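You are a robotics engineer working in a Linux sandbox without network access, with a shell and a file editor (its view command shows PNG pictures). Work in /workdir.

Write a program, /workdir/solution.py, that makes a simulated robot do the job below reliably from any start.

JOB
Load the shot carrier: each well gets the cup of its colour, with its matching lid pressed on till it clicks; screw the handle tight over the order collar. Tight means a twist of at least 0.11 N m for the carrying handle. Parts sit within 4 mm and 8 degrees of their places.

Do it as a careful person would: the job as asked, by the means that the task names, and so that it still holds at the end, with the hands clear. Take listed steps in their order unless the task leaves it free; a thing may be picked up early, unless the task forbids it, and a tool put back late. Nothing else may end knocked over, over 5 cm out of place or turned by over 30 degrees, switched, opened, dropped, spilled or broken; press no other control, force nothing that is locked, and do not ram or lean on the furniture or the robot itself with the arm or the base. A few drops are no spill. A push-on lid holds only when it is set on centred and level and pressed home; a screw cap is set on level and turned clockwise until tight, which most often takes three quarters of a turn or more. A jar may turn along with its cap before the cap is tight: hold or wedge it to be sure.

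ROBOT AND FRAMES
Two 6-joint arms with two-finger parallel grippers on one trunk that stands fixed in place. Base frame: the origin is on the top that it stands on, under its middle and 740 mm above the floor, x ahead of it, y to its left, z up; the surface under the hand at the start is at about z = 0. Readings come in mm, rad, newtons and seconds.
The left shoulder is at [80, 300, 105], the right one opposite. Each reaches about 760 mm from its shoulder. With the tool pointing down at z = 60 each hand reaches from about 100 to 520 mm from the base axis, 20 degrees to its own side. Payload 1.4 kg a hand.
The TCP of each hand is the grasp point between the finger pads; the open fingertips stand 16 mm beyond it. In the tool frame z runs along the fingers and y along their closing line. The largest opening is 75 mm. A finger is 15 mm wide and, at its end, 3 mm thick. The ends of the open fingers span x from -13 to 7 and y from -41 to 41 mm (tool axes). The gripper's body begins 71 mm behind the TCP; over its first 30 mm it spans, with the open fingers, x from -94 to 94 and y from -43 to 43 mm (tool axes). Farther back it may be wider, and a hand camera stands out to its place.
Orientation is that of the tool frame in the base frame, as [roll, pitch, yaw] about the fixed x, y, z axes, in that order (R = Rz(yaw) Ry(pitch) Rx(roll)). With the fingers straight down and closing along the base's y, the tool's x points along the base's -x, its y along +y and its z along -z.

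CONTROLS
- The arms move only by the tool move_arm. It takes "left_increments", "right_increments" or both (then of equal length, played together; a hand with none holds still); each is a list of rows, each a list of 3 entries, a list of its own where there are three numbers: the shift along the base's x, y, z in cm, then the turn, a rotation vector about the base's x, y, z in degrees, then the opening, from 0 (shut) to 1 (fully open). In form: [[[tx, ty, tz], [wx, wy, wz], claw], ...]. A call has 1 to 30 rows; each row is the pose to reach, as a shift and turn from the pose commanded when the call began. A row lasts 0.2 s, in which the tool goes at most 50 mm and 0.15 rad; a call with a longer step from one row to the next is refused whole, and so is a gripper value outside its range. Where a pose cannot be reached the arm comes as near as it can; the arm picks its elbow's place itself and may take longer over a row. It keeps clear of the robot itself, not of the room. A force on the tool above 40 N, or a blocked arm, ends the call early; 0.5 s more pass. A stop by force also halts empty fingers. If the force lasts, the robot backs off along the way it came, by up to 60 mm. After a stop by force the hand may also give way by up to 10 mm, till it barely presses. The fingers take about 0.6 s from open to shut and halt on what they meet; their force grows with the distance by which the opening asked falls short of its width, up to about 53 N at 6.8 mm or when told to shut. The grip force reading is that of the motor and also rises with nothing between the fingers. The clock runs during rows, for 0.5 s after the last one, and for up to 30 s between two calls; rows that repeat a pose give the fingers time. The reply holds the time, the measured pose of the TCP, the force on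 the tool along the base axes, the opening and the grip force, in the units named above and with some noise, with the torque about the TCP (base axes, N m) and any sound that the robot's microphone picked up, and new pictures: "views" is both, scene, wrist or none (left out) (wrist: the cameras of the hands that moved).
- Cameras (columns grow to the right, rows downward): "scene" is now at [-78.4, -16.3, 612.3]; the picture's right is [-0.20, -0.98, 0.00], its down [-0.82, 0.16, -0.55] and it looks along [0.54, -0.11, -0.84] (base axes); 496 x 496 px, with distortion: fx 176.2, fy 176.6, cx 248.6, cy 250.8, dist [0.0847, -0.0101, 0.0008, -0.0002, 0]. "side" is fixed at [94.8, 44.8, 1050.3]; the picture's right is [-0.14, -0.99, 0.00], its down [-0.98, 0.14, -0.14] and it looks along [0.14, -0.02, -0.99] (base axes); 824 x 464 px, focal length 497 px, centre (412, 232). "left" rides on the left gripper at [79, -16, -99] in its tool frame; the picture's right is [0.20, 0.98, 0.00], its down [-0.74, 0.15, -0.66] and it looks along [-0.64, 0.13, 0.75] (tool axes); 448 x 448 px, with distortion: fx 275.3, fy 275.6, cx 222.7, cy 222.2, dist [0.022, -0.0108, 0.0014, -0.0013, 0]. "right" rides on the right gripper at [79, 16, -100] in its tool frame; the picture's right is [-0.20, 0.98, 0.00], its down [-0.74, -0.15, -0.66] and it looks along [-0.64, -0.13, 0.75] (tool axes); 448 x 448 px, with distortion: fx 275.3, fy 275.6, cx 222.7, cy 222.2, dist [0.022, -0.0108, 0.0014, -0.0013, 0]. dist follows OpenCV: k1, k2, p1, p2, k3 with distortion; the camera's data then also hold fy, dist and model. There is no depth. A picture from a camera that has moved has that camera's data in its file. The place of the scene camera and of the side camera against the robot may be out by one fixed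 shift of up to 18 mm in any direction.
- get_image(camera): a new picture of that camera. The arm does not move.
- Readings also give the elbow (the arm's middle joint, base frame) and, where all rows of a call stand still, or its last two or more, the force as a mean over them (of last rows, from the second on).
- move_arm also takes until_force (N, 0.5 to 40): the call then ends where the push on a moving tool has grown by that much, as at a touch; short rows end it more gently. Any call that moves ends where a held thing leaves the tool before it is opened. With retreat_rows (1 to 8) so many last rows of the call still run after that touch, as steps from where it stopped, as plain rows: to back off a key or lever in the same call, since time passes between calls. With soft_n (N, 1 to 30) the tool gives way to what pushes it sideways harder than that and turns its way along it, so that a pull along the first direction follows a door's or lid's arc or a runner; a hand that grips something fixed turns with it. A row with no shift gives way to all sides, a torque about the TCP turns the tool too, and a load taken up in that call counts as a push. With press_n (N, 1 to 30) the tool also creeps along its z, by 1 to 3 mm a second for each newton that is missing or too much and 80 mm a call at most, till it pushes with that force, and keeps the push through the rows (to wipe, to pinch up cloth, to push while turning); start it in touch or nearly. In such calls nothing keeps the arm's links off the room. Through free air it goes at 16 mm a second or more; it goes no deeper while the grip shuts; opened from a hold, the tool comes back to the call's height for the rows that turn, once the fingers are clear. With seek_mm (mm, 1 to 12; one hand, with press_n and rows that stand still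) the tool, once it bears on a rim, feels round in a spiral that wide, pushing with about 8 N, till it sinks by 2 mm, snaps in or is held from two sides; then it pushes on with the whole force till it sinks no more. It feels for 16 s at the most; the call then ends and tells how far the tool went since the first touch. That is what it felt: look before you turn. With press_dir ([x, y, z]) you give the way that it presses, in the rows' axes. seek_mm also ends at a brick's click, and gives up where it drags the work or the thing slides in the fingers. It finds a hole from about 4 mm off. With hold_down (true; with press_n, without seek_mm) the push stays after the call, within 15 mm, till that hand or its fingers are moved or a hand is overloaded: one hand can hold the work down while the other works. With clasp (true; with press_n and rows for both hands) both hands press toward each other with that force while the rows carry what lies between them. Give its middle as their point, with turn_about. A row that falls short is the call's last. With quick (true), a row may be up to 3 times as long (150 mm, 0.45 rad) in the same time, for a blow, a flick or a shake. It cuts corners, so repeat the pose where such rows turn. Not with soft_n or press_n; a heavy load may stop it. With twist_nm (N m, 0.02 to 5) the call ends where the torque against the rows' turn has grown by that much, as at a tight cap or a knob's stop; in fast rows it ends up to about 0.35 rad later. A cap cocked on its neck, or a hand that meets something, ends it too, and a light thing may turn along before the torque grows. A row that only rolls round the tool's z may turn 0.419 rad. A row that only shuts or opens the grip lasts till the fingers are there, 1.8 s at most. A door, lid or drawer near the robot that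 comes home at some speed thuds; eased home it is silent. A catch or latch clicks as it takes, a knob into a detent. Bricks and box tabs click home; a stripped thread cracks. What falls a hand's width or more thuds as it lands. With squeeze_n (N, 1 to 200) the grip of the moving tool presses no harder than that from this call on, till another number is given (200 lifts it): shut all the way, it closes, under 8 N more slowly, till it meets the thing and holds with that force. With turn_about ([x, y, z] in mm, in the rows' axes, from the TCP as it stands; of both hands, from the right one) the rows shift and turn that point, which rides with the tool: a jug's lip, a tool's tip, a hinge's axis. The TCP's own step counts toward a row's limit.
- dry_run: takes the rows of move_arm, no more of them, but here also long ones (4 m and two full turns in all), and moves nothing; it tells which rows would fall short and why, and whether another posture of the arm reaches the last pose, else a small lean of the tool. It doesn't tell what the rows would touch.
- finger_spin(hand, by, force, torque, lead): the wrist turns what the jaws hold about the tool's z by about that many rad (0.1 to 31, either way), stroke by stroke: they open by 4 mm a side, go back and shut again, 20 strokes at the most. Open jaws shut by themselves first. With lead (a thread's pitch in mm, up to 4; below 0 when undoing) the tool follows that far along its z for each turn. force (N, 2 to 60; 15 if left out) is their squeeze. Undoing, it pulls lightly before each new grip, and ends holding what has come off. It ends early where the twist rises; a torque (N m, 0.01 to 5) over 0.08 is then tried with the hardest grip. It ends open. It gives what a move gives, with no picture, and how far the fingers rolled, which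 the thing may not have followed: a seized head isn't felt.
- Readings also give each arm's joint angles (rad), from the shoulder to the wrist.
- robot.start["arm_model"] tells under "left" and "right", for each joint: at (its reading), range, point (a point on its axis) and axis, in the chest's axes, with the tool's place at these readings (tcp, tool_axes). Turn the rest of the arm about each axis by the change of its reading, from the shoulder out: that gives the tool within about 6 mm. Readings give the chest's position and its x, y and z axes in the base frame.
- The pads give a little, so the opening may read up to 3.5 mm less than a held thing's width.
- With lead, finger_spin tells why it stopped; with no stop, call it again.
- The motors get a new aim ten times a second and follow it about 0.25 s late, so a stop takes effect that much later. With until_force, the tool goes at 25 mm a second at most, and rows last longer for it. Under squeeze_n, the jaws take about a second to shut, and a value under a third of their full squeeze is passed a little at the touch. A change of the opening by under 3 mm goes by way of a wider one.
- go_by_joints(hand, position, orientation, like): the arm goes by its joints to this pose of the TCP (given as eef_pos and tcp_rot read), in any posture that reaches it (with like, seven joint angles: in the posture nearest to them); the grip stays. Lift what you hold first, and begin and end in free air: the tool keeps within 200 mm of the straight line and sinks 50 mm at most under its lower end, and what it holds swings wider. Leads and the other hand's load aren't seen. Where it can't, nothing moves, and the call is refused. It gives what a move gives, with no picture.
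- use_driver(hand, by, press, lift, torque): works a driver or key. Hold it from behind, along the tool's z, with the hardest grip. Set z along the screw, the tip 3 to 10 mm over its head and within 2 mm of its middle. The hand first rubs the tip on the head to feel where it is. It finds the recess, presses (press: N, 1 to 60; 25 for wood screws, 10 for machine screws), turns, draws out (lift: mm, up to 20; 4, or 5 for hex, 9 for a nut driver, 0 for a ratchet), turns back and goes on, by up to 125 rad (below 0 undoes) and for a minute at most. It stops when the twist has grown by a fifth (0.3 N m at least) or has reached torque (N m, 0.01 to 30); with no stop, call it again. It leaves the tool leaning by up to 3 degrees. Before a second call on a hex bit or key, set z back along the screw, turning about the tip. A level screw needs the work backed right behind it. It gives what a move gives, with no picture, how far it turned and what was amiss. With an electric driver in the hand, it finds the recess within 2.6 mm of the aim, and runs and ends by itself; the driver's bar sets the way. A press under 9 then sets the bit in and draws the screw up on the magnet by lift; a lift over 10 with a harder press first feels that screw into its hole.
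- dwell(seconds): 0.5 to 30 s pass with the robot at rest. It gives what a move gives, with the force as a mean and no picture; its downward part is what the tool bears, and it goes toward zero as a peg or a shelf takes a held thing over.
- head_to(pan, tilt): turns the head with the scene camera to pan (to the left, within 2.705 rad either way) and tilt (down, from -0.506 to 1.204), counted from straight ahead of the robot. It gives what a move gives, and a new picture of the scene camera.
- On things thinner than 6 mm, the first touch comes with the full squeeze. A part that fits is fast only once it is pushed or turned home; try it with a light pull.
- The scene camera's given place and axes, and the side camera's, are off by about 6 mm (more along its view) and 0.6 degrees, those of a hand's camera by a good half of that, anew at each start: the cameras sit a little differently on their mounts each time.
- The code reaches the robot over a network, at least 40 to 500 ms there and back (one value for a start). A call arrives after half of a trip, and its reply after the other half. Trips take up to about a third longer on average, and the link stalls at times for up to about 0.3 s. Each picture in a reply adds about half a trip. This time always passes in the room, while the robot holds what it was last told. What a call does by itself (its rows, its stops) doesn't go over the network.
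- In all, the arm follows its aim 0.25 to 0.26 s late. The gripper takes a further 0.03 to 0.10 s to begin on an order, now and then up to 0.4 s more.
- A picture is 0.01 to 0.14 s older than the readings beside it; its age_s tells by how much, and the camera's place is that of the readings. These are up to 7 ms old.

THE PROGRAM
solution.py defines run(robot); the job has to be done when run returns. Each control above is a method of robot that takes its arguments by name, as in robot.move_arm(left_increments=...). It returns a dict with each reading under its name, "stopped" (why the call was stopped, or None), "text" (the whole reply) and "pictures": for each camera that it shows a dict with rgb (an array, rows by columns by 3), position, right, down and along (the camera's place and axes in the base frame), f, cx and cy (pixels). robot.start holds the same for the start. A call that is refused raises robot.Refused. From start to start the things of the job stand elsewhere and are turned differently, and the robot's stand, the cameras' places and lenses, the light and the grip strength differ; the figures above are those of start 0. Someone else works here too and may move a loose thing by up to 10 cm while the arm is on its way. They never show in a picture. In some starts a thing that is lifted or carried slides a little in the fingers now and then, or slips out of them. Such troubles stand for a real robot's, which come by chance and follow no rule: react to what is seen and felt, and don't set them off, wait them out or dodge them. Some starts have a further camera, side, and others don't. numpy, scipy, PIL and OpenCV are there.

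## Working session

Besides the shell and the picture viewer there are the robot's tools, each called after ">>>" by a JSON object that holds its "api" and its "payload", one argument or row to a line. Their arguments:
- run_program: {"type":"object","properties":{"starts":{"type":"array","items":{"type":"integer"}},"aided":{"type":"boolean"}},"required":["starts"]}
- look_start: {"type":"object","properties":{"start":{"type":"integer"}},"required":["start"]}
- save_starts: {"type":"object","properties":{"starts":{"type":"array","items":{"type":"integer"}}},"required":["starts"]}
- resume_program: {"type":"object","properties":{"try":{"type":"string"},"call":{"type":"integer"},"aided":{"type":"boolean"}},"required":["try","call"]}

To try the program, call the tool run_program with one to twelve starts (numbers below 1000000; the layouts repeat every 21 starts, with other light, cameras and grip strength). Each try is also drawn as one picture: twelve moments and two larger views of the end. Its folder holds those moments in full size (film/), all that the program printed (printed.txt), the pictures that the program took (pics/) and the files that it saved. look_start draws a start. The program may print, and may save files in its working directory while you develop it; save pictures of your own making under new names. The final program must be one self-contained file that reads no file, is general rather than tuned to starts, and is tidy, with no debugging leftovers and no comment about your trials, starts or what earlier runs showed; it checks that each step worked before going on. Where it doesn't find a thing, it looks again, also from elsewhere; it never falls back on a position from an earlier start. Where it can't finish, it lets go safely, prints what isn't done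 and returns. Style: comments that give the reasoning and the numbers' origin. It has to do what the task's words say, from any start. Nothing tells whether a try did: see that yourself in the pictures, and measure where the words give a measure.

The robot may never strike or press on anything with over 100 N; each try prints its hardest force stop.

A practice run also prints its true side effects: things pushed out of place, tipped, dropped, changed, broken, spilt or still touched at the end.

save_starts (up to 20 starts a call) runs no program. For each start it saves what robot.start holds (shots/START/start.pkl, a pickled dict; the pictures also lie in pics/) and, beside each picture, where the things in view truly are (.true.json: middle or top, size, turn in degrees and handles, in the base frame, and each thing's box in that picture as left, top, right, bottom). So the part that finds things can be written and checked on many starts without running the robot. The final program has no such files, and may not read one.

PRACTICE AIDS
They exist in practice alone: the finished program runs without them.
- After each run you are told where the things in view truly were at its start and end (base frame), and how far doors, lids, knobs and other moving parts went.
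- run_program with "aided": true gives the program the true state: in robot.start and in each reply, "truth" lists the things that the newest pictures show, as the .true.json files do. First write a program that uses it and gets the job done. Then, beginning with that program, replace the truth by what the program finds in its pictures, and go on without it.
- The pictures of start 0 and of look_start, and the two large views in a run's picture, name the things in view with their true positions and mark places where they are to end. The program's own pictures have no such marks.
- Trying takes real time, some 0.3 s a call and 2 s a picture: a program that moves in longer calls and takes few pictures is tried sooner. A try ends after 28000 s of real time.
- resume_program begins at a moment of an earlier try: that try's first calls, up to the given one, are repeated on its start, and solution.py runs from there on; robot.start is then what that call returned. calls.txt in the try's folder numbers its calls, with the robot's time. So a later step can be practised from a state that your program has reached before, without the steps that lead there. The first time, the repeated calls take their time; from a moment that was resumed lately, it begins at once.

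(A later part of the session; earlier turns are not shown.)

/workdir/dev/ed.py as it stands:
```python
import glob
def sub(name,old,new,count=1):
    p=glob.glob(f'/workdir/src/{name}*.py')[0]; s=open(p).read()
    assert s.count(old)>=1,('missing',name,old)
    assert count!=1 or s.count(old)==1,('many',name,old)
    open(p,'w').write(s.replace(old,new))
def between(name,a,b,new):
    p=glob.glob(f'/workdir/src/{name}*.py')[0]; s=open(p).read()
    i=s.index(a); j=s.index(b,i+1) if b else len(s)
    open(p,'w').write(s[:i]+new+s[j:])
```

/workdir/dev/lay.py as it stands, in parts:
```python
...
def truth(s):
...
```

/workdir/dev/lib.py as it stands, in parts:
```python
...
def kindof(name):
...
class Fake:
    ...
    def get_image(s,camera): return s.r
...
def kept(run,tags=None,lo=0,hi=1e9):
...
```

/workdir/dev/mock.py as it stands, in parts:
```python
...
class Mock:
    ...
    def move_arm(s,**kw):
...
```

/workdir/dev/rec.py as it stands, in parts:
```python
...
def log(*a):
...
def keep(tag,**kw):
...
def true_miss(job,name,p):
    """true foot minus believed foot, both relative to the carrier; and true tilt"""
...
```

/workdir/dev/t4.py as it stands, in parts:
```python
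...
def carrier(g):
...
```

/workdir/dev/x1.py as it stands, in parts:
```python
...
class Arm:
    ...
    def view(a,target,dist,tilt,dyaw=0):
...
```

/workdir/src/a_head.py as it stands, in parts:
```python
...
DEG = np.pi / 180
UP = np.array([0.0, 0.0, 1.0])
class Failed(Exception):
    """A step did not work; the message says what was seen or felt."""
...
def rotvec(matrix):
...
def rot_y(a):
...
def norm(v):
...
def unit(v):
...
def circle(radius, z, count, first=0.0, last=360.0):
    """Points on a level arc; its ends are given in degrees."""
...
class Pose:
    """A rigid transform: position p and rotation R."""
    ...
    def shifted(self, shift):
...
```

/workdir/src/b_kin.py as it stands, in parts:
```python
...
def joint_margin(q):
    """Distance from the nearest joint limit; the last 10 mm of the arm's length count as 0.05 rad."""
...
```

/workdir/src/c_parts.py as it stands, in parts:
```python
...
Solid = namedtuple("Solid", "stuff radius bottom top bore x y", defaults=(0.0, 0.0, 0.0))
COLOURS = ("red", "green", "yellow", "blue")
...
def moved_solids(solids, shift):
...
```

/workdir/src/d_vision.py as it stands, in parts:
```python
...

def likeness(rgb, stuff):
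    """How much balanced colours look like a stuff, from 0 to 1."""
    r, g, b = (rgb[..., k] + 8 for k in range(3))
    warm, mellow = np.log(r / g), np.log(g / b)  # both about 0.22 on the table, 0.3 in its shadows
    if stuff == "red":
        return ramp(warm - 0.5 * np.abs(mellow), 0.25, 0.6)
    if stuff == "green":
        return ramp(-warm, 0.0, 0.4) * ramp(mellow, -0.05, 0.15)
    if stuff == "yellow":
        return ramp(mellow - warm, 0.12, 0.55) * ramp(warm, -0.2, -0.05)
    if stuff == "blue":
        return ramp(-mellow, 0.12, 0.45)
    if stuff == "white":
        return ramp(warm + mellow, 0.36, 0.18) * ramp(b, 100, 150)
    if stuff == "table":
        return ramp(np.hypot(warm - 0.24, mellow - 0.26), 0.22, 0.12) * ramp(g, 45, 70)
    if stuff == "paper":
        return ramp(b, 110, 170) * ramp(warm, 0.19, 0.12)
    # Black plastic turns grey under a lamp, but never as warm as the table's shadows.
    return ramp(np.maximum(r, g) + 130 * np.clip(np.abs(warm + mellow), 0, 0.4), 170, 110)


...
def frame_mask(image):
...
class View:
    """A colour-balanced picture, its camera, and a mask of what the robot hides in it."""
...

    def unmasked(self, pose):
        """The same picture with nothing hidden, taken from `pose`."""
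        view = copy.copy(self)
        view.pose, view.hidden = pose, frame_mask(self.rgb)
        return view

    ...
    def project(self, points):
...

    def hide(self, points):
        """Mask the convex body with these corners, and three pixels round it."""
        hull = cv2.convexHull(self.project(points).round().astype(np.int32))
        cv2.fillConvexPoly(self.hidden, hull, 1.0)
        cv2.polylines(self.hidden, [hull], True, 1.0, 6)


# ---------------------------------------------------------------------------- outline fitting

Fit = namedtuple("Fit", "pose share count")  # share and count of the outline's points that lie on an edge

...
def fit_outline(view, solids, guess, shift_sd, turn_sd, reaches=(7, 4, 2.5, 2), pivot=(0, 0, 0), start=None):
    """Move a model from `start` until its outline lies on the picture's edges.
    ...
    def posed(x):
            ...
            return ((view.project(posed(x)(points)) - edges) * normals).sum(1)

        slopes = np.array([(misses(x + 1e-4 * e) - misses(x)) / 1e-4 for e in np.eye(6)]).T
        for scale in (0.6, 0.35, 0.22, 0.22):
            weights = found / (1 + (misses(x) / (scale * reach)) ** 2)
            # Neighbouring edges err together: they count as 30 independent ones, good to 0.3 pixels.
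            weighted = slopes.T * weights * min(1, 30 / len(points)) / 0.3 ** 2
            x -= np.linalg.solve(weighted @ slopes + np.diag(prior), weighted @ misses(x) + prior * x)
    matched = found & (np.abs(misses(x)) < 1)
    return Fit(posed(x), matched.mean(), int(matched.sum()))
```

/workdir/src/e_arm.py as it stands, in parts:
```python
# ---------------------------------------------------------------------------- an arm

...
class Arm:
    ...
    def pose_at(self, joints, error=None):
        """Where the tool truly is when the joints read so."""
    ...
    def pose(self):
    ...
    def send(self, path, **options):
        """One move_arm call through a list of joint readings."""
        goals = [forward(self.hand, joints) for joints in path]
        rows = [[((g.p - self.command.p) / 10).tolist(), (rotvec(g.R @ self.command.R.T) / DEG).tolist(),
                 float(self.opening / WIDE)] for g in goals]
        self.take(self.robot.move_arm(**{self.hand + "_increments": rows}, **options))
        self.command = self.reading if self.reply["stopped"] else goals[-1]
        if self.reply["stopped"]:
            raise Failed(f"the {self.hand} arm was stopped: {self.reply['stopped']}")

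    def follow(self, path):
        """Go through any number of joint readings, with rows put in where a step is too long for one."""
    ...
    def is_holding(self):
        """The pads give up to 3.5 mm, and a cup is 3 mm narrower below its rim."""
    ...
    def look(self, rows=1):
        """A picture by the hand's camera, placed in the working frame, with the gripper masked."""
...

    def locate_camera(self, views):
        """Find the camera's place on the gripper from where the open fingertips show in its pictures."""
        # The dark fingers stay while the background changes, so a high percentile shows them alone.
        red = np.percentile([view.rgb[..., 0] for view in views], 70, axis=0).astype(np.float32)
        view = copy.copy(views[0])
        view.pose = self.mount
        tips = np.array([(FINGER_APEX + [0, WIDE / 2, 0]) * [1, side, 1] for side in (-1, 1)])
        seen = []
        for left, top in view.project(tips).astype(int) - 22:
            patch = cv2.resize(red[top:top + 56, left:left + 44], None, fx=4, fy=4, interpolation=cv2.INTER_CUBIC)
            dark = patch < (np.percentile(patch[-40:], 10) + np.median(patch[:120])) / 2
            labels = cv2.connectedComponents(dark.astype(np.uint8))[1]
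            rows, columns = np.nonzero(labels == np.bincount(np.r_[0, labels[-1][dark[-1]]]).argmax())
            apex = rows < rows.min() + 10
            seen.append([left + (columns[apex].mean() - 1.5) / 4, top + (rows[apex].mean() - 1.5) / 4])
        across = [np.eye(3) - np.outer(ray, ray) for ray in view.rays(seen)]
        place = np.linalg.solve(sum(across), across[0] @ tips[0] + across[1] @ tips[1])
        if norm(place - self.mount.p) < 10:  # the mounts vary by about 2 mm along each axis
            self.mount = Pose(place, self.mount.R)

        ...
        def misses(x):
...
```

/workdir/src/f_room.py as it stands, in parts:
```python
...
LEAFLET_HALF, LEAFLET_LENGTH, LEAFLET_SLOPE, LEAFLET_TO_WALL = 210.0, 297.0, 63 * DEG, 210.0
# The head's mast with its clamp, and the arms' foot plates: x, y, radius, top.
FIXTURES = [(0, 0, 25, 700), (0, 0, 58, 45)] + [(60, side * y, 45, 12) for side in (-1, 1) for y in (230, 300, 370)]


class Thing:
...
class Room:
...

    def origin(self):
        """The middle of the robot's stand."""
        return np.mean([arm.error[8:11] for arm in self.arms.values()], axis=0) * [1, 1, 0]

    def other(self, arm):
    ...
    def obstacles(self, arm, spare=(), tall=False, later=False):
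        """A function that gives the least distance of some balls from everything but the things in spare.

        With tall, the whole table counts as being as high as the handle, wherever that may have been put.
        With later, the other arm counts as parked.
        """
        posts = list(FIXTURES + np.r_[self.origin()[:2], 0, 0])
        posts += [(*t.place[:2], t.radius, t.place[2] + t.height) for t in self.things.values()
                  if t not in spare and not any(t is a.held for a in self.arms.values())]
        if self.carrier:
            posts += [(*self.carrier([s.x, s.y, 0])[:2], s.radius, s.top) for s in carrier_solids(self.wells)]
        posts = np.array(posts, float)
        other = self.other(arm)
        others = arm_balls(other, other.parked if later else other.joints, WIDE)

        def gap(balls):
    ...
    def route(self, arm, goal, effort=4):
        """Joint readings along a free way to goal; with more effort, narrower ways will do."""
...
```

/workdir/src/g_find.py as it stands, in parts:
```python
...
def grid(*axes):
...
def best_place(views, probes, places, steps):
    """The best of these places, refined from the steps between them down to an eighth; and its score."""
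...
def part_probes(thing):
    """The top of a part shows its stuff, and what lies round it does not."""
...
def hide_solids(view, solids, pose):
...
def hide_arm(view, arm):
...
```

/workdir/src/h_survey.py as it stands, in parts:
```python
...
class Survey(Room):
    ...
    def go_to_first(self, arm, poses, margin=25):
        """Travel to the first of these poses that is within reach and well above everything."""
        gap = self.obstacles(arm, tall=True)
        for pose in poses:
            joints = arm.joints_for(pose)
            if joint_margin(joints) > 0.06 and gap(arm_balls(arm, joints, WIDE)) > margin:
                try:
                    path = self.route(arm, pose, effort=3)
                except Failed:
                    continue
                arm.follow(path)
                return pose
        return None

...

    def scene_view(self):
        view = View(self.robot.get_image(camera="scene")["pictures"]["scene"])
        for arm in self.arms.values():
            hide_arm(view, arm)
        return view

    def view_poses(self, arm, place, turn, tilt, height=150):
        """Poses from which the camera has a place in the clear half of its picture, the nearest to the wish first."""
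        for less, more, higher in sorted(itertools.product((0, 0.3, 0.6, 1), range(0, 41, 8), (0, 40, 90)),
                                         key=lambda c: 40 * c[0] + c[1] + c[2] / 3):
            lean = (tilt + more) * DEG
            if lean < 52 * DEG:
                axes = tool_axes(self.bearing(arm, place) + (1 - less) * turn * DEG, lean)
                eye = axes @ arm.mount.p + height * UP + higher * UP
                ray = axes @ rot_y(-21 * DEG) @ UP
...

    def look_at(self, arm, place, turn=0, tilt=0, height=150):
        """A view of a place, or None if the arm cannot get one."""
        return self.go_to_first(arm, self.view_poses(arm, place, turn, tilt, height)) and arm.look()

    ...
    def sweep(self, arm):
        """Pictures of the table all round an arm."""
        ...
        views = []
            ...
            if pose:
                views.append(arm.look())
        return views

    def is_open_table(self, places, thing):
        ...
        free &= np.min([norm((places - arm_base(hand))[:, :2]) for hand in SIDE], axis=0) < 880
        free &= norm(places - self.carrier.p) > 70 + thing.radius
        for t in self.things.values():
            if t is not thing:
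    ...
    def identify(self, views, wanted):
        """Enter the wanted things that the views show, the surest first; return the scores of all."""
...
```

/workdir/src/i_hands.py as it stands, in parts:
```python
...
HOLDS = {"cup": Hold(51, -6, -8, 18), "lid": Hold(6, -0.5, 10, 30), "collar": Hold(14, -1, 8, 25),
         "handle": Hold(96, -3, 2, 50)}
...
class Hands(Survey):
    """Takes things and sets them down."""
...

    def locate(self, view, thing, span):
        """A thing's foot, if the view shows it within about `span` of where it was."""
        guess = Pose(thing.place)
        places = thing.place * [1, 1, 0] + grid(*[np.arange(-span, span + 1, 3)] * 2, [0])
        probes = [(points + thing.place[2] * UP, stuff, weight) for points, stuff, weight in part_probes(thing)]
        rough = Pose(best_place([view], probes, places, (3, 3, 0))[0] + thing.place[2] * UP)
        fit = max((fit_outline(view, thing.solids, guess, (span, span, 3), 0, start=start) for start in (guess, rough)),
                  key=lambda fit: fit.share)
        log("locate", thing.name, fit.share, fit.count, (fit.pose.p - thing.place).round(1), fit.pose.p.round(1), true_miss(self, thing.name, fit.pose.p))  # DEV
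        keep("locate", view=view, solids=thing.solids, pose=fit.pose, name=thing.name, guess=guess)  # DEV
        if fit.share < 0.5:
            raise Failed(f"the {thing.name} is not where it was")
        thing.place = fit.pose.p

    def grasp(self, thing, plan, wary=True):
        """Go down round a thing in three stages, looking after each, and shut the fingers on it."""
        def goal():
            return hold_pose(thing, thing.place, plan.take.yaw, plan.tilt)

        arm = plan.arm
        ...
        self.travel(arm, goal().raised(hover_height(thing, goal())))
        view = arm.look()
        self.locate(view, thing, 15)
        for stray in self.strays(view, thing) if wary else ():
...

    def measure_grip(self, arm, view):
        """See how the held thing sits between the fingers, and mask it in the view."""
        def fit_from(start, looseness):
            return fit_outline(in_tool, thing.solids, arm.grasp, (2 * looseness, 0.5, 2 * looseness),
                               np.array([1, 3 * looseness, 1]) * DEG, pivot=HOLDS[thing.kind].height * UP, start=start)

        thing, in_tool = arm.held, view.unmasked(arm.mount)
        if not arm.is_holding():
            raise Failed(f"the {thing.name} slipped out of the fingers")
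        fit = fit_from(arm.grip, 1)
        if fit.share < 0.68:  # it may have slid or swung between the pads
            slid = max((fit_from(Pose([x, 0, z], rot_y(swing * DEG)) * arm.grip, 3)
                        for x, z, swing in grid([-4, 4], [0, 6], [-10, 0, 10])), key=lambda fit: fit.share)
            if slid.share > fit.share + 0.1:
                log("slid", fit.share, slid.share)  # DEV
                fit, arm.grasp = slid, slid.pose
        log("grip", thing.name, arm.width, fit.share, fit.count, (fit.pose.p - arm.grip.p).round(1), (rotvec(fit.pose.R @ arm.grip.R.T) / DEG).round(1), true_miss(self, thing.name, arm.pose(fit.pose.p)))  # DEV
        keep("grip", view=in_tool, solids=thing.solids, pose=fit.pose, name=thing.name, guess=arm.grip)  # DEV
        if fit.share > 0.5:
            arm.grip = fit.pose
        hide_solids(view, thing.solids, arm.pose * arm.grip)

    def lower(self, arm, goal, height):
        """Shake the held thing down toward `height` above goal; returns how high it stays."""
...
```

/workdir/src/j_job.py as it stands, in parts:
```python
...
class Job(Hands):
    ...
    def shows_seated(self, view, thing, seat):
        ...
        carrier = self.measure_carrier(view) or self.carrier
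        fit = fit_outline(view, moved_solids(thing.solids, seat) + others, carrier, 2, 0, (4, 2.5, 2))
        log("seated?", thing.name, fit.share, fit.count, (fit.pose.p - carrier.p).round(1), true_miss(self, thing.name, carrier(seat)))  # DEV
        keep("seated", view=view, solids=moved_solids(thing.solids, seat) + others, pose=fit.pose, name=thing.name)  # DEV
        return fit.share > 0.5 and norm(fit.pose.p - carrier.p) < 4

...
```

```bash
cd /workdir/dev; python3 - <<'E'
from ed import *
between('d_','    def hide(','# -------','''    def hide(self, points):
        """Mask the convex body with these corners, and three pixels round it."""
        ahead = (np.asarray(points) - self.pose.p) @ self.pose.R[:, 2] > 1
        if ahead.any():
            hull = cv2.convexHull(self.project(points)[ahead].round().astype(np.int32))
            cv2.fillConvexPoly(self.hidden, hull, 1.0)
            cv2.polylines(self.hidden, [hull], True, 1.0, 6)


''')
sub('d_','''    matched = found & (np.abs(misses(x)) < 1)
    return Fit(posed(x), matched.mean(), int(matched.sum()))
''','''    matched = found & (np.abs(misses(x)) < 1)
    return Fit(posed(x), matched.mean(), int(matched.sum()))


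def best_fit(fits):
    return max(fits, key=lambda fit: fit.share)
''')
sub('f_','''# The head's mast with its clamp, and the arms' foot plates: x, y, radius, top.
FIXTURES = [(0, 0, 25, 700), (0, 0, 58, 45)] + [(60, side * y, 45, 12) for side in (-1, 1) for y in (230, 300, 370)]
''','''# The head's mast with its clamp, and the arms' feet with their plates: x, y, radius, top.
FIXTURES = [(0, 0, 25, 560), (0, 0, 58, 45)] + [(60, side * y, 45, top) for side in (-1, 1)
                                                for y, top in ((230, 12), (300, 60), (370, 12))]
''')
sub('f_','''    def origin(self):
        """The middle of the robot's stand."""
        return np.mean([arm.error[8:11] for arm in self.arms.values()], axis=0) * [1, 1, 0]
''','''    def fixtures(self):
        return FIXTURES + np.r_[np.mean([arm.error[8:10] for arm in self.arms.values()], axis=0), 0, 0]
''')
sub('f_','list(FIXTURES + np.r_[self.origin()[:2], 0, 0])','list(self.fixtures())')
sub('e_','''        self.command = self.reading if self.reply["stopped"] else goals[-1]
        if self.reply["stopped"]:
            raise Failed(f"the {self.hand} arm was stopped: {self.reply['stopped']}")
''','''        trouble = self.reply["stopped"] or next((why for key, why in self.reply.items() if "out of reach" in key), None)
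        self.command = self.reading if trouble else goals[-1]
        if trouble:
            raise Failed(f"the {self.hand} arm did not get there: {trouble}")
''')
sub('h_','''                    path = self.route(arm, pose, effort=3)
                except Failed:
                    continue
                arm.follow(path)
                return pose
''','''                    arm.follow(self.route(arm, pose, effort=3))
                except Failed:
                    continue
                return pose
''')
sub('h_','if joint_margin(joints) > 0.06 and gap(','if pose.p[0] > 40 and joint_margin(joints) > 0.06 and gap(')
sub('h_','''        """Travel to the first of these poses that is within reach and well above everything."""''','''        """Travel to the first of these poses that is ahead of the mast, within reach and well above everything."""''')
between('h_','    def scene_view','    def view_poses','''    def hide_robot(self, view, arms):
        for arm in arms:
            hide_arm(view, arm)
        for x, y, radius, top in self.fixtures():
            view.hide(np.vstack([circle(radius + 5, z, 12) for z in np.linspace(0, top, 12)]) + [x, y, 0])
        return view

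    def scene_view(self):
        return self.hide_robot(View(self.robot.get_image(camera="scene")["pictures"]["scene"]), self.arms.values())

    def hand_view(self, arm):
        return self.hide_robot(arm.look(), [self.other(arm)])

''')
sub('h_','height)) and arm.look()','height)) and self.hand_view(arm)')
sub('h_','views.append(arm.look())','views.append(self.hand_view(arm))')
sub('h_','''        free &= norm(places - self.carrier.p) > 70 + thing.radius
''','''        free &= (places[:, 0] > -20) & (norm(places - self.carrier.p) > 70 + thing.radius)
        for *middle, radius, _ in self.fixtures():
            free &= norm(places[:, :2] - middle) > radius + 10
''')
sub('i_','''        view = arm.look()
        self.locate(view, thing, 15)''','''        view = self.hand_view(arm)
        self.locate(view, thing, 15)''')
E
cat > t23.py <<'E'
from lib import *
for r in sys.argv[1:]:
  for d in sorted(glob.glob(f'/workdir/runs/{int(r):03d}_*')):
    n=int(d.split('start')[1]); K=kept(f'{r}:{n}',['survey'])
    if not K: continue
    k=K[0]; job=k.job; T=truth(n%21); c=T['shot carrier']; off=job.carrier.p[:2]-c['centre'][:2]
    if int(r)<=15:
        for v in k.views:
            own=[a for a in job.arms.values() if hasattr(v,'joints') and norm((a.pose_at(v.joints)*a.mount).p-v.pose.p)<1]
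            job.hide_robot(v,[a for a in job.arms.values() if a not in own])
    wanted=[Thing(kind,colour,np.zeros(3)) for kind in ("cup","lid") for colour in COLOURS]+[Thing(kind,None,np.zeros(3)) for kind in ("collar","handle","stand")]
    o=[]
    for t,s in job.identify(k.views,wanted).items():
        tt=[v for kk,v in T.items() if kindof(kk)==(t.kind,t.colour)]
        e=norm(t.place[:2]-off-tt[0]['centre'][:2]) if tt else 0
        if e>18 or s<0.8 or t.kind=='handle': o.append(f'{t.name} {s:.2f} e{e:.0f}')
    print(r,n,'; '.join(o))
E
python3 t23.py 10 12 15 2>&1 | tail
cat > t24.py <<'E'
from lib import *
# in-hand fits: share at the first grip vs. free fit
for r in sys.argv[1:]:
    K=kept(r,['grip','carrier','load']); g=None
    for i,k in enumerate(K):
        if k.tag=='load': g=None; job=k.job
        if k.tag!='grip' or 'lid' not in k.name: continue
        v=k.view; fit=lambda v,g:fit_outline(v,k.solids,g,(2,0.5,2),np.array([1,3,1])*DEG,pivot=6*UP)
        c=K[i+1] if i+1<len(K) and K[i+1].tag=='carrier' and K[i+1].n==k.n else None
        if c is None: g=k.pose; print('\n',r,k.name,'%.2f'%fit(v,g).share,end=' | '); continue
        col=k.name.split()[0]; w=v.unmasked(c.view.pose); hide_solids(w,[s for s in c.solids if np.hypot(s.x-job.wells[col][0],s.y-job.wells[col][1])<1],c.pose); w.pose=v.pose
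        f=fit(w,g); print('%.2f>%.2f n%d %.1f'%(fit_outline(w,k.solids,g,0.3,0,(2,)).share,f.share,f.count,rotvec(f.pose.R@g.R.T)[1]/DEG),end=', ')
E
python3 t24.py 15:5 15:8 15:12 | head -20
```

```text
10 0 handle 1.05 e3; blue cup 0.71 e5
10 1 green cup 0.74 e3; red cup 0.72 e1; blue cup 0.66 e6; yellow cup 0.64 e11; handle 0.63 e813
12 3 handle 0.95 e3; blue cup 0.73 e6
15 12 handle 0.96 e2; blue cup 0.71 e4
15 2 handle 1.02 e5; blue cup 0.73 e9
15 5 handle 0.98 e14; blue cup 0.76 e14; green cup 0.70 e17
15 8 handle 0.94 e13; blue cup 0.79 e4; red cup 0.74 e4

 15:5 yellow lid 0.87 | 0.89>0.91 n48 -2.2, 0.90>1.00 n52 -1.7, 0.89>0.92 n48 -1.5, 
 15:5 red lid 0.92 | 0.80>0.90 n45 -2.1, 0.75>0.88 n45 -1.2, 0.87>0.96 n49 -1.9, 
 15:5 green lid 0.84 | 0.89>0.93 n51 -2.5, 0.79>0.94 n50 -2.6, 0.87>0.91 n48 -3.2, 
 15:5 green lid 0.96 | 0.87>0.91 n50 -1.8, 0.87>0.92 n49 -1.6, 0.87>0.88 n46 -1.0, 0.90>0.94 n48 -1.7, 0.87>0.94 n51 -1.4, 0.86>0.90 n46 -1.7, 
 15:8 yellow lid 0.95 | 0.91>1.00 n51 -2.3, 0.92>0.98 n48 -2.6, 0.91>0.98 n50 -2.2, 0.94>0.96 n47 -1.3, 0.92>0.98 n51 -1.8, 0.94>1.00 n51 -1.2, 
 15:8 red lid 0.96 | 0.73>0.83 n45 -2.1, 0.92>0.96 n51 -1.5, 0.90>0.94 n47 -1.7, 
 15:8 green lid 0.96 | 0.90>0.90 n45 -1.1, 0.78>0.88 n44 -2.0, 0.96>0.92 n48 -0.8, 
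 15:12 yellow lid 0.95 | 0.91>0.93 n50 -2.3, 0.90>0.92 n48 -2.9, 0.87>0.94 n49 -3.2, 
 15:12 red lid 0.91 | 0.82>0.94 n48 -2.9, 0.77>0.94 n46 -2.9, 0.84>0.90 n44 -2.8, 
 15:12 green lid 0.96 | 0.94>0.98 n53 -1.4, 0.92>0.98 n51 -1.8, 
```

```bash
cd /workdir/dev; python3 - <<'E'
from ed import *
between('i_','    def locate','    def grasp','''    def locate(self, view, thing, span):
        """Update a thing's place from a view, which must show it within about `span` of where it was."""
        def fit_from(start):
            return fit_outline(view, thing.solids, guess, (span, span, 3), 0, start=start)

        guess = Pose(thing.place)
        places = thing.place * [1, 1, 0] + grid(*[np.arange(-span, span + 1, 3)] * 2, [0])
        fit = best_fit(map(fit_from, (guess, Pose(best_place([view], part_probes(thing), places, (3, 3, 0))[0]))))
        # A cup's rim has two edges, and a fit may lock onto the wrong one: try nearer, farther, higher and lower.
        sight = unit(fit.pose(thing.height * UP) - view.pose.p)
        fit = best_fit([fit] + [fit_from(fit.pose.shifted(far * sight + up * UP)) for far, up in grid([-5, 5], [-1.5, 1.5])])
        log("locate", thing.name, fit.share, fit.count, (fit.pose.p - thing.place).round(1), fit.pose.p.round(1), true_miss(self, thing.name, fit.pose.p))  # DEV
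        keep("locate", view=view, solids=thing.solids, pose=fit.pose, name=thing.name, guess=guess, span=span)  # DEV
        if fit.share < 0.45:
            raise Failed(f"the {thing.name} is not where it was")
        thing.place = fit.pose.p
        return fit.share  # DEV

''')
between('i_','    def measure_grip','        log("grip"','''    def measure_grip(self, arm, view):
        """See how the held thing sits between the fingers, and mask it in the view."""
        def fit_from(start, shift_sd, swing_sd):
            return fit_outline(in_tool, thing.solids, arm.grasp, (shift_sd, 0.5, shift_sd), np.array([1, swing_sd, 1]) * DEG,
                               pivot=HOLDS[thing.kind].height * UP, start=start)

        thing, in_tool = arm.held, view.unmasked()
        if not arm.is_holding():
            raise Failed(f"the {thing.name} slipped out of the fingers")
        if thing.kind == "lid":  # its edges cannot be told from those of its cup and well
            cup = self.things[thing.colour + " cup"]
            hide_solids(in_tool, [Solid("plain", cup.radius, 0, cup.height)], Pose(cup.place))
        in_tool.pose = arm.mount
        fit = fit_from(arm.grip, 2, 0.3 if thing.kind == "lid" else 3)
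        if fit.share < 0.68:  # it may have slid or swung between the pads
            slid = best_fit(fit_from(Pose([x, 0, z], rot_y(swing * DEG)) * arm.grip, 6, 9)
                            for x, z, swing in grid([-4, 4], [0, 6], [-10, 0, 10]))
            if slid.share > fit.share + 0.15:
                log("slid", fit.share, slid.share)  # DEV
                fit, arm.grasp = slid, slid.pose
''')
between('d_','    def unmasked','    def like','''    def unmasked(self):
        view = copy.copy(self)
        view.hidden = frame_mask(self.rgb)
        return view

''')
between('j_','        fit = fit_outline(view, moved_solids(thing.solids, seat)','        log("seated?"','''        fit = fit_outline(view, moved_solids(thing.solids, seat) + others, carrier, 1, 0, (4, 2.5, 2))
        # One picture hardly tells the distance, so only the miss across the line of sight counts.
        miss = norm(np.cross(fit.pose.p - carrier.p, unit(carrier(seat + thing.height * UP) - view.pose.p)))
''')
sub('j_','return fit.share > 0.5 and norm(fit.pose.p - carrier.p) < 4','return fit.share > 0.45 and miss < 4')
sub('j_','fit.count, (fit.pose.p - carrier.p).round(1), true_miss','fit.count, miss, true_miss')
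E
cat > t25.py <<'E'
from lib import *
import collections
S=collections.defaultdict(list)
for r in sys.argv[1:]:
    last=None
    for k in kept(r,['locate']):
        w=k.name.split(); t=Thing(w[-1],w[0] if len(w)>1 else None,k.guess.p)
        try: s=Hands.locate(None,k.view,t,getattr(k,'span',15 if k.guess.p[2]==0 else 3))
        except Failed: s=0
        S[t.kind].append(s)
        if s<0.65: print(r,k.n,k.name,round(s,2),(t.place-k.pose.p).round(1))
print({k:np.percentile(v,[10,50]).round(2) for k,v in S.items()})
E
python3 t25.py 15:2 15:5 15:8 15:12 | head -20; python3 show.py 15:5 locate,grip 303 321
```

```text
15:5 310 handle 0.56 [ 0.2 -0.2 -0.1]
15:8 297 handle 0 [0. 0. 0.]
15:8 338 handle 0 [0. 0. 0.]
15:8 380 handle 0 [0. 0. 0.]
{'collar': array([0.85, 0.96]), 'cup': array([0.82, 0.9 ]), 'lid': array([0.95, 0.97]), 'handle': array([0.  , 0.69])}
7
```

View /workdir/out/m.png

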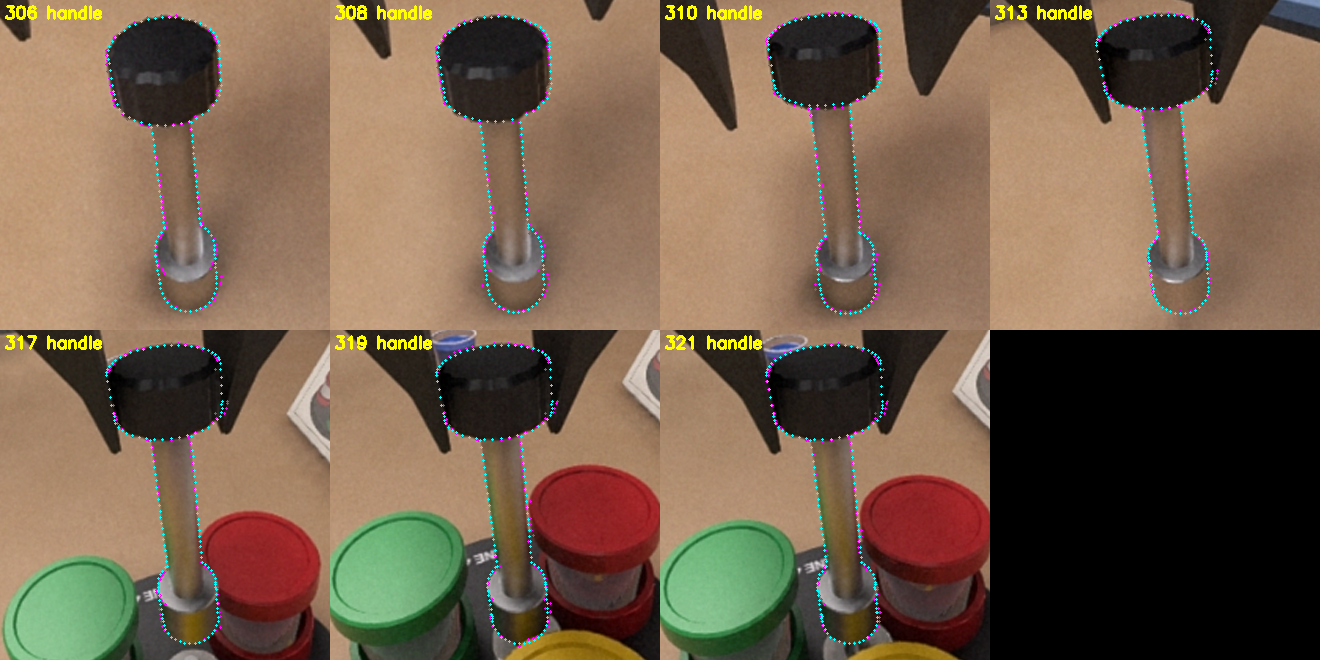

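```bash
cd /workdir/dev; cat > ../solution.py <<'E'
def run(robot):
    def go(dz,a):
        robot.move_arm(right_increments=[[[0,0,dz/10*k/3],[0,0,a*k/3],0] for k in (1,2,3)])
        r=robot.move_arm(right_increments=[[[0,0,0],[0,0,0],0]]*4,views='wrist')
        T={t['name']:t for t in r['truth']}
        print(dz,a,r['right_wrist_torque'][2],r['right_force'][2],r.get('heard'),r['stopped'],T['carrying handle']['yaw'],T['shot carrier']['yaw'])
        return r
    r=go(-10,0); print(r['text'][:900])
    for k in range(4): go(0,-5)
    go(-15,0)
    for k in range(4): go(0,-5)
    go(-20,0)
    for k in range(5): go(0,-5)
E
```

```text
(no output)
```

>>> {"api": "resume_program", "payload": {
  "try": "015_start5",
  "call": 487,
  "aided": true
}}

```text
start 5: the program ran to its end; ended at 1208 s after 32 calls; force stops 0; side effects: shot handle is still touched; picture: runs/016_start5/film.png
truly, at the start (base frame, mm): shot carrier middle [409.0, -107.0, 25.0], turned -175.0 degrees; green shot cup middle [203.0, 260.0, 26.0], turned -137.0 degrees; yellow shot cup middle [372.0, 101.0, 26.0], turned -25.0 degrees; red shot cup middle [279.0, 159.0, 26.0], turned -108.0 degrees; order collar middle [313.0, -285.0, 10.0], turned 11.0 degrees; green shot lid middle [492.0, 99.0, 6.0], turned -19.0 degrees; yellow shot lid middle [268.0, -162.0, 6.0], turned 174.0 degrees; red shot lid middle [475.0, -363.0, 6.0], turned 89.0 degrees; carrying handle middle [299.0, -428.0, 52.0], turned -15.0 degrees; blue shot cup middle [420.0, 230.0, 26.0], turned -90.0 degrees; blue shot lid middle [400.0, -330.0, 6.0], turned -90.0 degrees; leaflet middle [660.0, -72.0, 133.0], turned -92.0 degrees
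truly, at the end (base frame, mm): shot carrier middle [422.0, -91.0, 25.0], turned 147.0 degrees; green shot cup middle [398.0, -46.0, 42.0], turned 112.0 degrees; yellow shot cup middle [396.0, -133.0, 42.0], turned -88.0 degrees; red shot cup middle [471.0, -92.0, 42.0], turned -177.0 degrees; order collar middle [421.0, -91.0, 26.0], turned 36.0 degrees; green shot lid middle [398.0, -46.0, 66.0], turned -80.0 degrees; yellow shot lid middle [396.0, -133.0, 66.0], turned 128.0 degrees; red shot lid middle [471.0, -92.0, 66.0], turned 93.0 degrees; carrying handle middle [422.0, -91.0, 88.0], turned 27.0 degrees; leaflet middle [660.0, -72.0, 133.0], turned -92.0 degrees; blue shot lid middle [400.0, -330.0, 6.0], turned -90.0 degrees; blue shot cup middle [420.0, 230.0, 26.0], turned -90.0 degrees
-10 0 0.16 4.9 None None 68.0 176.0
t: 1163.6
left_eef_pos: [192.6, 401.1, 167.3]
left_tcp_rot: [-3.135, 0.252, -2.518]
left_force: [0.1, -0.4, -0.6]
left_mean force: [-0.14, 0.03, -0.05]
left_wrist_torque: [-0.01, 0.01, 0.02]
left_grip_width: 74.7
left_grip_force: 0.0
left_joint angles: [-0.658, -0.445, 0.0, 1.984, 1.351, 1.555, -0.033]
left_elbow: [-14.1, 242.9, 343.1]
right_eef_pos: [411.4, -107.9, 130.2]
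right_tcp_rot: [-3.126, 0.431, -1.725]
right_force: [3.0, 0.8, 4.9]
right_mean force: [3.31, 0.11, 6.82]
right_wrist_torque: [0.02, 0.1, 0.16]
right_grip_width: 30.3
right_grip_force: 53.0
right_joint angles: [0.443, 0.349, 0.0, 1.391, 1.134, 1.227, -0.923]
right_elbow: [160.1, -253.0, 353.1]
right joints allow a turn about the tool's z of: [3.142, -1.047]
chest position: [0.0, -0.0, 105.0]
chest axes: [[1.0, 0.0, 0.0001], [0.0, 1.0, 0.0], [-0.0001, 0.0, 1.0]]
head pan, tilt: [-0.152, 1.009]
0 -5 0.39 5.7 None None 66.0 176.0
0 -5 0.45 5.8 None None 63.0 174.0
0 -5 0.45 5.3 None None 58.0 171.0
0 -5 0.43 4.1 None None 54.0 168.0
-15 0 0.37 11.8 None None 54.0 168.0
0 -5 0.65 10.6 None None 51.0 168.0
0 -5 0.55 8.6 None None 47.0 165.0
0 -5 0.54 8.2 None None 43.0 161.0
0 -5 0.56 7.7 None None 38.0 157.0
-20 0 0.49 15.4 None None 38.0 157.0
0 -5 0.53 15.3 None None 34.0 153.0
0 -5 0.54 13.6 None None 31.0 151.0
0 -5 0.57 13.8 None None 30.0 150.0
0 -5 0.37 12.9 None None 27.0 147.0
0 -5 0.38 11.9 None None 27.0 147.0
```

```bash
cd /workdir; wc -l src/*.py; cat src/a_head.py src/b_kin.py src/c_parts.py
```

```text
  118 src/a_head.py
   57 src/b_kin.py
   41 src/c_parts.py
  220 src/d_vision.py
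  183 src/e_arm.py
  171 src/f_room.py
  116 src/g_find.py
  228 src/h_survey.py
  223 src/i_hands.py
  161 src/j_job.py
   13 src/z_run.py
 1531 total
"""Load the shot carrier in the leaflet's order: collar, cups, lids, handle.

Lengths are mm, angles rad, forces N.  The working frame has the table top at z = 0.

The arms' readings are some degrees off and their joints stick, while the collar and the
handle leave about 1 mm of play on the stud.  So each arm first calibrates itself on the
carrier, every pick and every placing is aimed with the hand's own camera, and every fine
move ends in a small dying shake that frees the joints from their friction.
"""
import copy
import functools
import itertools
from collections import namedtuple

import cv2
import numpy as np
from scipy.spatial.distance import cdist
from scipy.spatial.transform import Rotation

DEG = np.pi / 180
UP = np.array([0.0, 0.0, 1.0])


class Failed(Exception):
    """A step did not work; the message says what was seen or felt."""


# ---------------------------------------------------------------------------- geometry

def rot(vector):
    return Rotation.from_rotvec(vector).as_matrix()


def rotvec(matrix):
    return Rotation.from_matrix(matrix).as_rotvec()


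def rot_x(a):
    c, s = np.cos(a), np.sin(a)
    return np.array([[1, 0, 0], [0, c, -s], [0, s, c]])


def rot_y(a):
    c, s = np.cos(a), np.sin(a)
    return np.array([[c, 0, s], [0, 1, 0], [-s, 0, c]])


def rot_z(a):
    c, s = np.cos(a), np.sin(a)
    return np.array([[c, -s, 0], [s, c, 0], [0, 0, 1]])


def norm(v):
    return np.linalg.norm(v, axis=-1)


def unit(v):
    return v / (norm(v)[..., None] + 1e-12)


def wrap(angle):
    return (angle + np.pi) % (2 * np.pi) - np.pi


def heading(angle):
    return np.array([np.cos(angle), np.sin(angle), 0.0])


def turn_between(a, b):
    """The shortest rotation that takes the unit vector a to b."""
    return rot(unit(np.cross(a, b)) * np.arccos(np.clip(a @ b, -1, 1)))


def circle(radius, z, count, first=0.0, last=360.0):
    """Points on a level arc; its ends are given in degrees."""
    a = (first + (last - first) * (np.arange(count) + 0.5) / count) * DEG
    return np.c_[radius * np.cos(a), radius * np.sin(a), np.full(count, float(z))]


class Pose:
    """A rigid transform: position p and rotation R."""

    def __init__(self, p=(0, 0, 0), R=np.eye(3)):
        self.p, self.R = np.array(p, float), R

    def __mul__(self, other):
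        return Pose(self.p + self.R @ other.p, self.R @ other.R)

    def __call__(self, points):
        return np.asarray(points, float) @ self.R.T + self.p

    def inverse(self):
        return Pose(-self.R.T @ self.p, self.R.T)

    def shifted(self, shift):
        return Pose(self.p + shift, self.R)

    def raised(self, height):
        return self.shifted(height * UP)

    def toward(self, other, share):
        return Pose(self.p + share * (other.p - self.p), rot(share * rotvec(other.R @ self.R.T)) @ self.R)

    def lean(self):
        """Angle between its z axis and the vertical."""
        return np.arccos(np.clip(self.R[2, 2], -1, 1))


def tool_axes(yaw, tilt):
    """Jaws level, the camera looking toward yaw, the fingers pointing forward of straight down by tilt."""
    return rot_z(yaw) @ rot_y(np.pi - tilt)


def yaw_and_tilt(R):
    yaw = np.arctan2(-R[0, 1], R[1, 1])
    return yaw, np.arctan2(R[:, 2] @ heading(yaw), -R[2, 2])


# ---------------------------------------------------------------------------- kinematics

# Link lengths and joint ranges are those of robot.start["arm_model"], without its dummy joint.
SIDE = {"left": 1.0, "right": -1.0}
SHOULDER_OUT, UPPER_ARM, FOREARM, FOREARM_BEND, WRIST = 20.0, 264.0, 252.2, 0.2401, 74.0
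WRIST_TO_TCP = np.array([44.0, 0.0, 166.3])
JOINT_LOW = np.array([-2.583, -1.536, 0.035, -1.536, 0.035, -2.059])
JOINT_HIGH = np.array([3.019, 2.059, 3.054, 1.536, 3.107, 2.059])


def arm_base(hand):
    """Where the arm's first axis passes shoulder height."""
    return np.array([60.0, 300.0 * SIDE[hand], 105.0])


def chain(hand, q):
    """The tool's pose and the points shoulder, elbow, the forearm's corner, first and second wrist joint."""
    side = SIDE[hand]
    R = rot_z(-side * q[0])
    points = [arm_base(hand) + R[:, 0] * SHOULDER_OUT]
    for length, pitch in ((UPPER_ARM, q[1]), (FOREARM * np.sin(FOREARM_BEND), q[1] + q[2] - np.pi / 2),
                          (FOREARM * np.cos(FOREARM_BEND), q[1] + q[2]), (WRIST, q[1] + q[2] + q[3])):
        points.append(points[-1] + length * (np.sin(pitch) * R[:, 0] + np.cos(pitch) * UP))
    R = R @ rot_y(q[1] + q[2] + q[3]) @ rot_x(side * (np.pi / 2 - q[4])) @ rot_z(-side * q[5])
    return Pose(points[-1] + R @ WRIST_TO_TCP, R), np.array(points)


def forward(hand, q):
    return chain(hand, q)[0]


def inverse(hand, pose):
    """Elbow-up joint angles for a tool pose, whatever their ranges; None beyond the arm's length."""
    side = SIDE[hand]
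    wrist = pose(-WRIST_TO_TCP) - arm_base(hand)
    bearing = np.arctan2(wrist[1], wrist[0])
    M = rot_z(-bearing) @ pose.R
    pitch = np.arctan2(M[0, 2], M[2, 2]) % (2 * np.pi)
    out = np.hypot(wrist[0], wrist[1]) - SHOULDER_OUT - WRIST * np.sin(pitch)
    up = wrist[2] - WRIST * np.cos(pitch)
    cos_elbow = (out ** 2 + up ** 2 - UPPER_ARM ** 2 - FOREARM ** 2) / (2 * UPPER_ARM * FOREARM)
    if abs(cos_elbow) > 1:
        return None
    elbow = np.arccos(cos_elbow)
    shoulder = np.arctan2(out, up) - np.arctan2(FOREARM * np.sin(elbow), UPPER_ARM + FOREARM * cos_elbow)
    elbow += FOREARM_BEND
    return np.array([-side * bearing, shoulder, elbow, pitch - shoulder - elbow,
                     np.pi / 2 + side * np.arcsin(np.clip(M[1, 2], -1, 1)), -side * np.arctan2(M[1, 0], M[1, 1])])


def joint_margin(q):
    """Distance from the nearest joint limit; the last 10 mm of the arm's length count as 0.05 rad."""
    if q is None:
        return -1.0
    return min((q - JOINT_LOW).min(), (JOINT_HIGH - q).min(), 0.32 * (q[2] - FOREARM_BEND) * abs(q[2] - FOREARM_BEND))


# ---------------------------------------------------------------------------- the parts

# Every part is a stack of upright cylinders about its foot.  The sizes were measured by fitting
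# these outlines to pictures from many sides.  `stuff` names the look of the surface: edges of
# "shiny" stuff have no fixed colour, "plain" stuff only hides what lies behind it, and beside
# "murky" stuff no edge is trusted at all.
Solid = namedtuple("Solid", "stuff radius bottom top bore x y", defaults=(0.0, 0.0, 0.0))

COLOURS = ("red", "green", "yellow", "blue")
DECK, WELL_TOP, STUD_TOP, WELL_CIRCLE = 16.0, 32.0, 49.0, 50.0
CUP_HEIGHT, DRINK_LEVEL, LID_HEIGHT, COLLAR_HEIGHT, HANDLE_HEIGHT = 51.7, 42.8, 10.8, 19.6, 104.0
LID_SEAT = 44.0  # a closed lid's skirt ends this far above its cup's foot


def part_solids(kind, colour=None):
    if kind == "cup":
        return [Solid(colour, 22.6, DRINK_LEVEL - 0.05, DRINK_LEVEL), Solid("plain", 20.0, 0, DRINK_LEVEL - 0.05),
                Solid("plain", 23.2, DRINK_LEVEL - 0.05, 50.05, 22.6), Solid("shiny", 25.06, 50.05, CUP_HEIGHT, 23.4)]
    if kind == "lid":
        return [Solid(colour, 27.66, 0, LID_HEIGHT)]
    if kind == "collar":
        return [Solid("shiny", 13.85, 0, COLLAR_HEIGHT, 5.24), Solid("plain", 5.24, 0, COLLAR_HEIGHT - 0.05)]
    if kind == "handle":
        return [Solid("black", 15.8, 89.9, HANDLE_HEIGHT), Solid("shiny", 6.15, 18.3, 89.9), Solid("shiny", 10.5, 0, 18.3)]
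    return [Solid("white", 28.0, 0, 5.0), Solid("murky", 4.0, 5.0, 20.0)]


def carrier_solids(wells):
    """The empty carrier; wells maps each colour to its well's middle in the carrier's frame."""
    solids = [Solid("black", 78.9, 0, DECK - 2), Solid("black", 77.0, DECK - 2, DECK), Solid("murky", 4.5, DECK, STUD_TOP)]
    for colour, (x, y, _) in wells.items():
        solids += [Solid(colour, 26.25, DECK, WELL_TOP - 2, 21.75, x, y),
                   Solid(colour, 26.25, WELL_TOP - 2, WELL_TOP, 22.9, x, y)]
    return solids


def moved_solids(solids, shift):
    return [s._replace(x=s.x + shift[0], y=s.y + shift[1], bottom=s.bottom + shift[2], top=s.top + shift[2])
            for s in solids]
```

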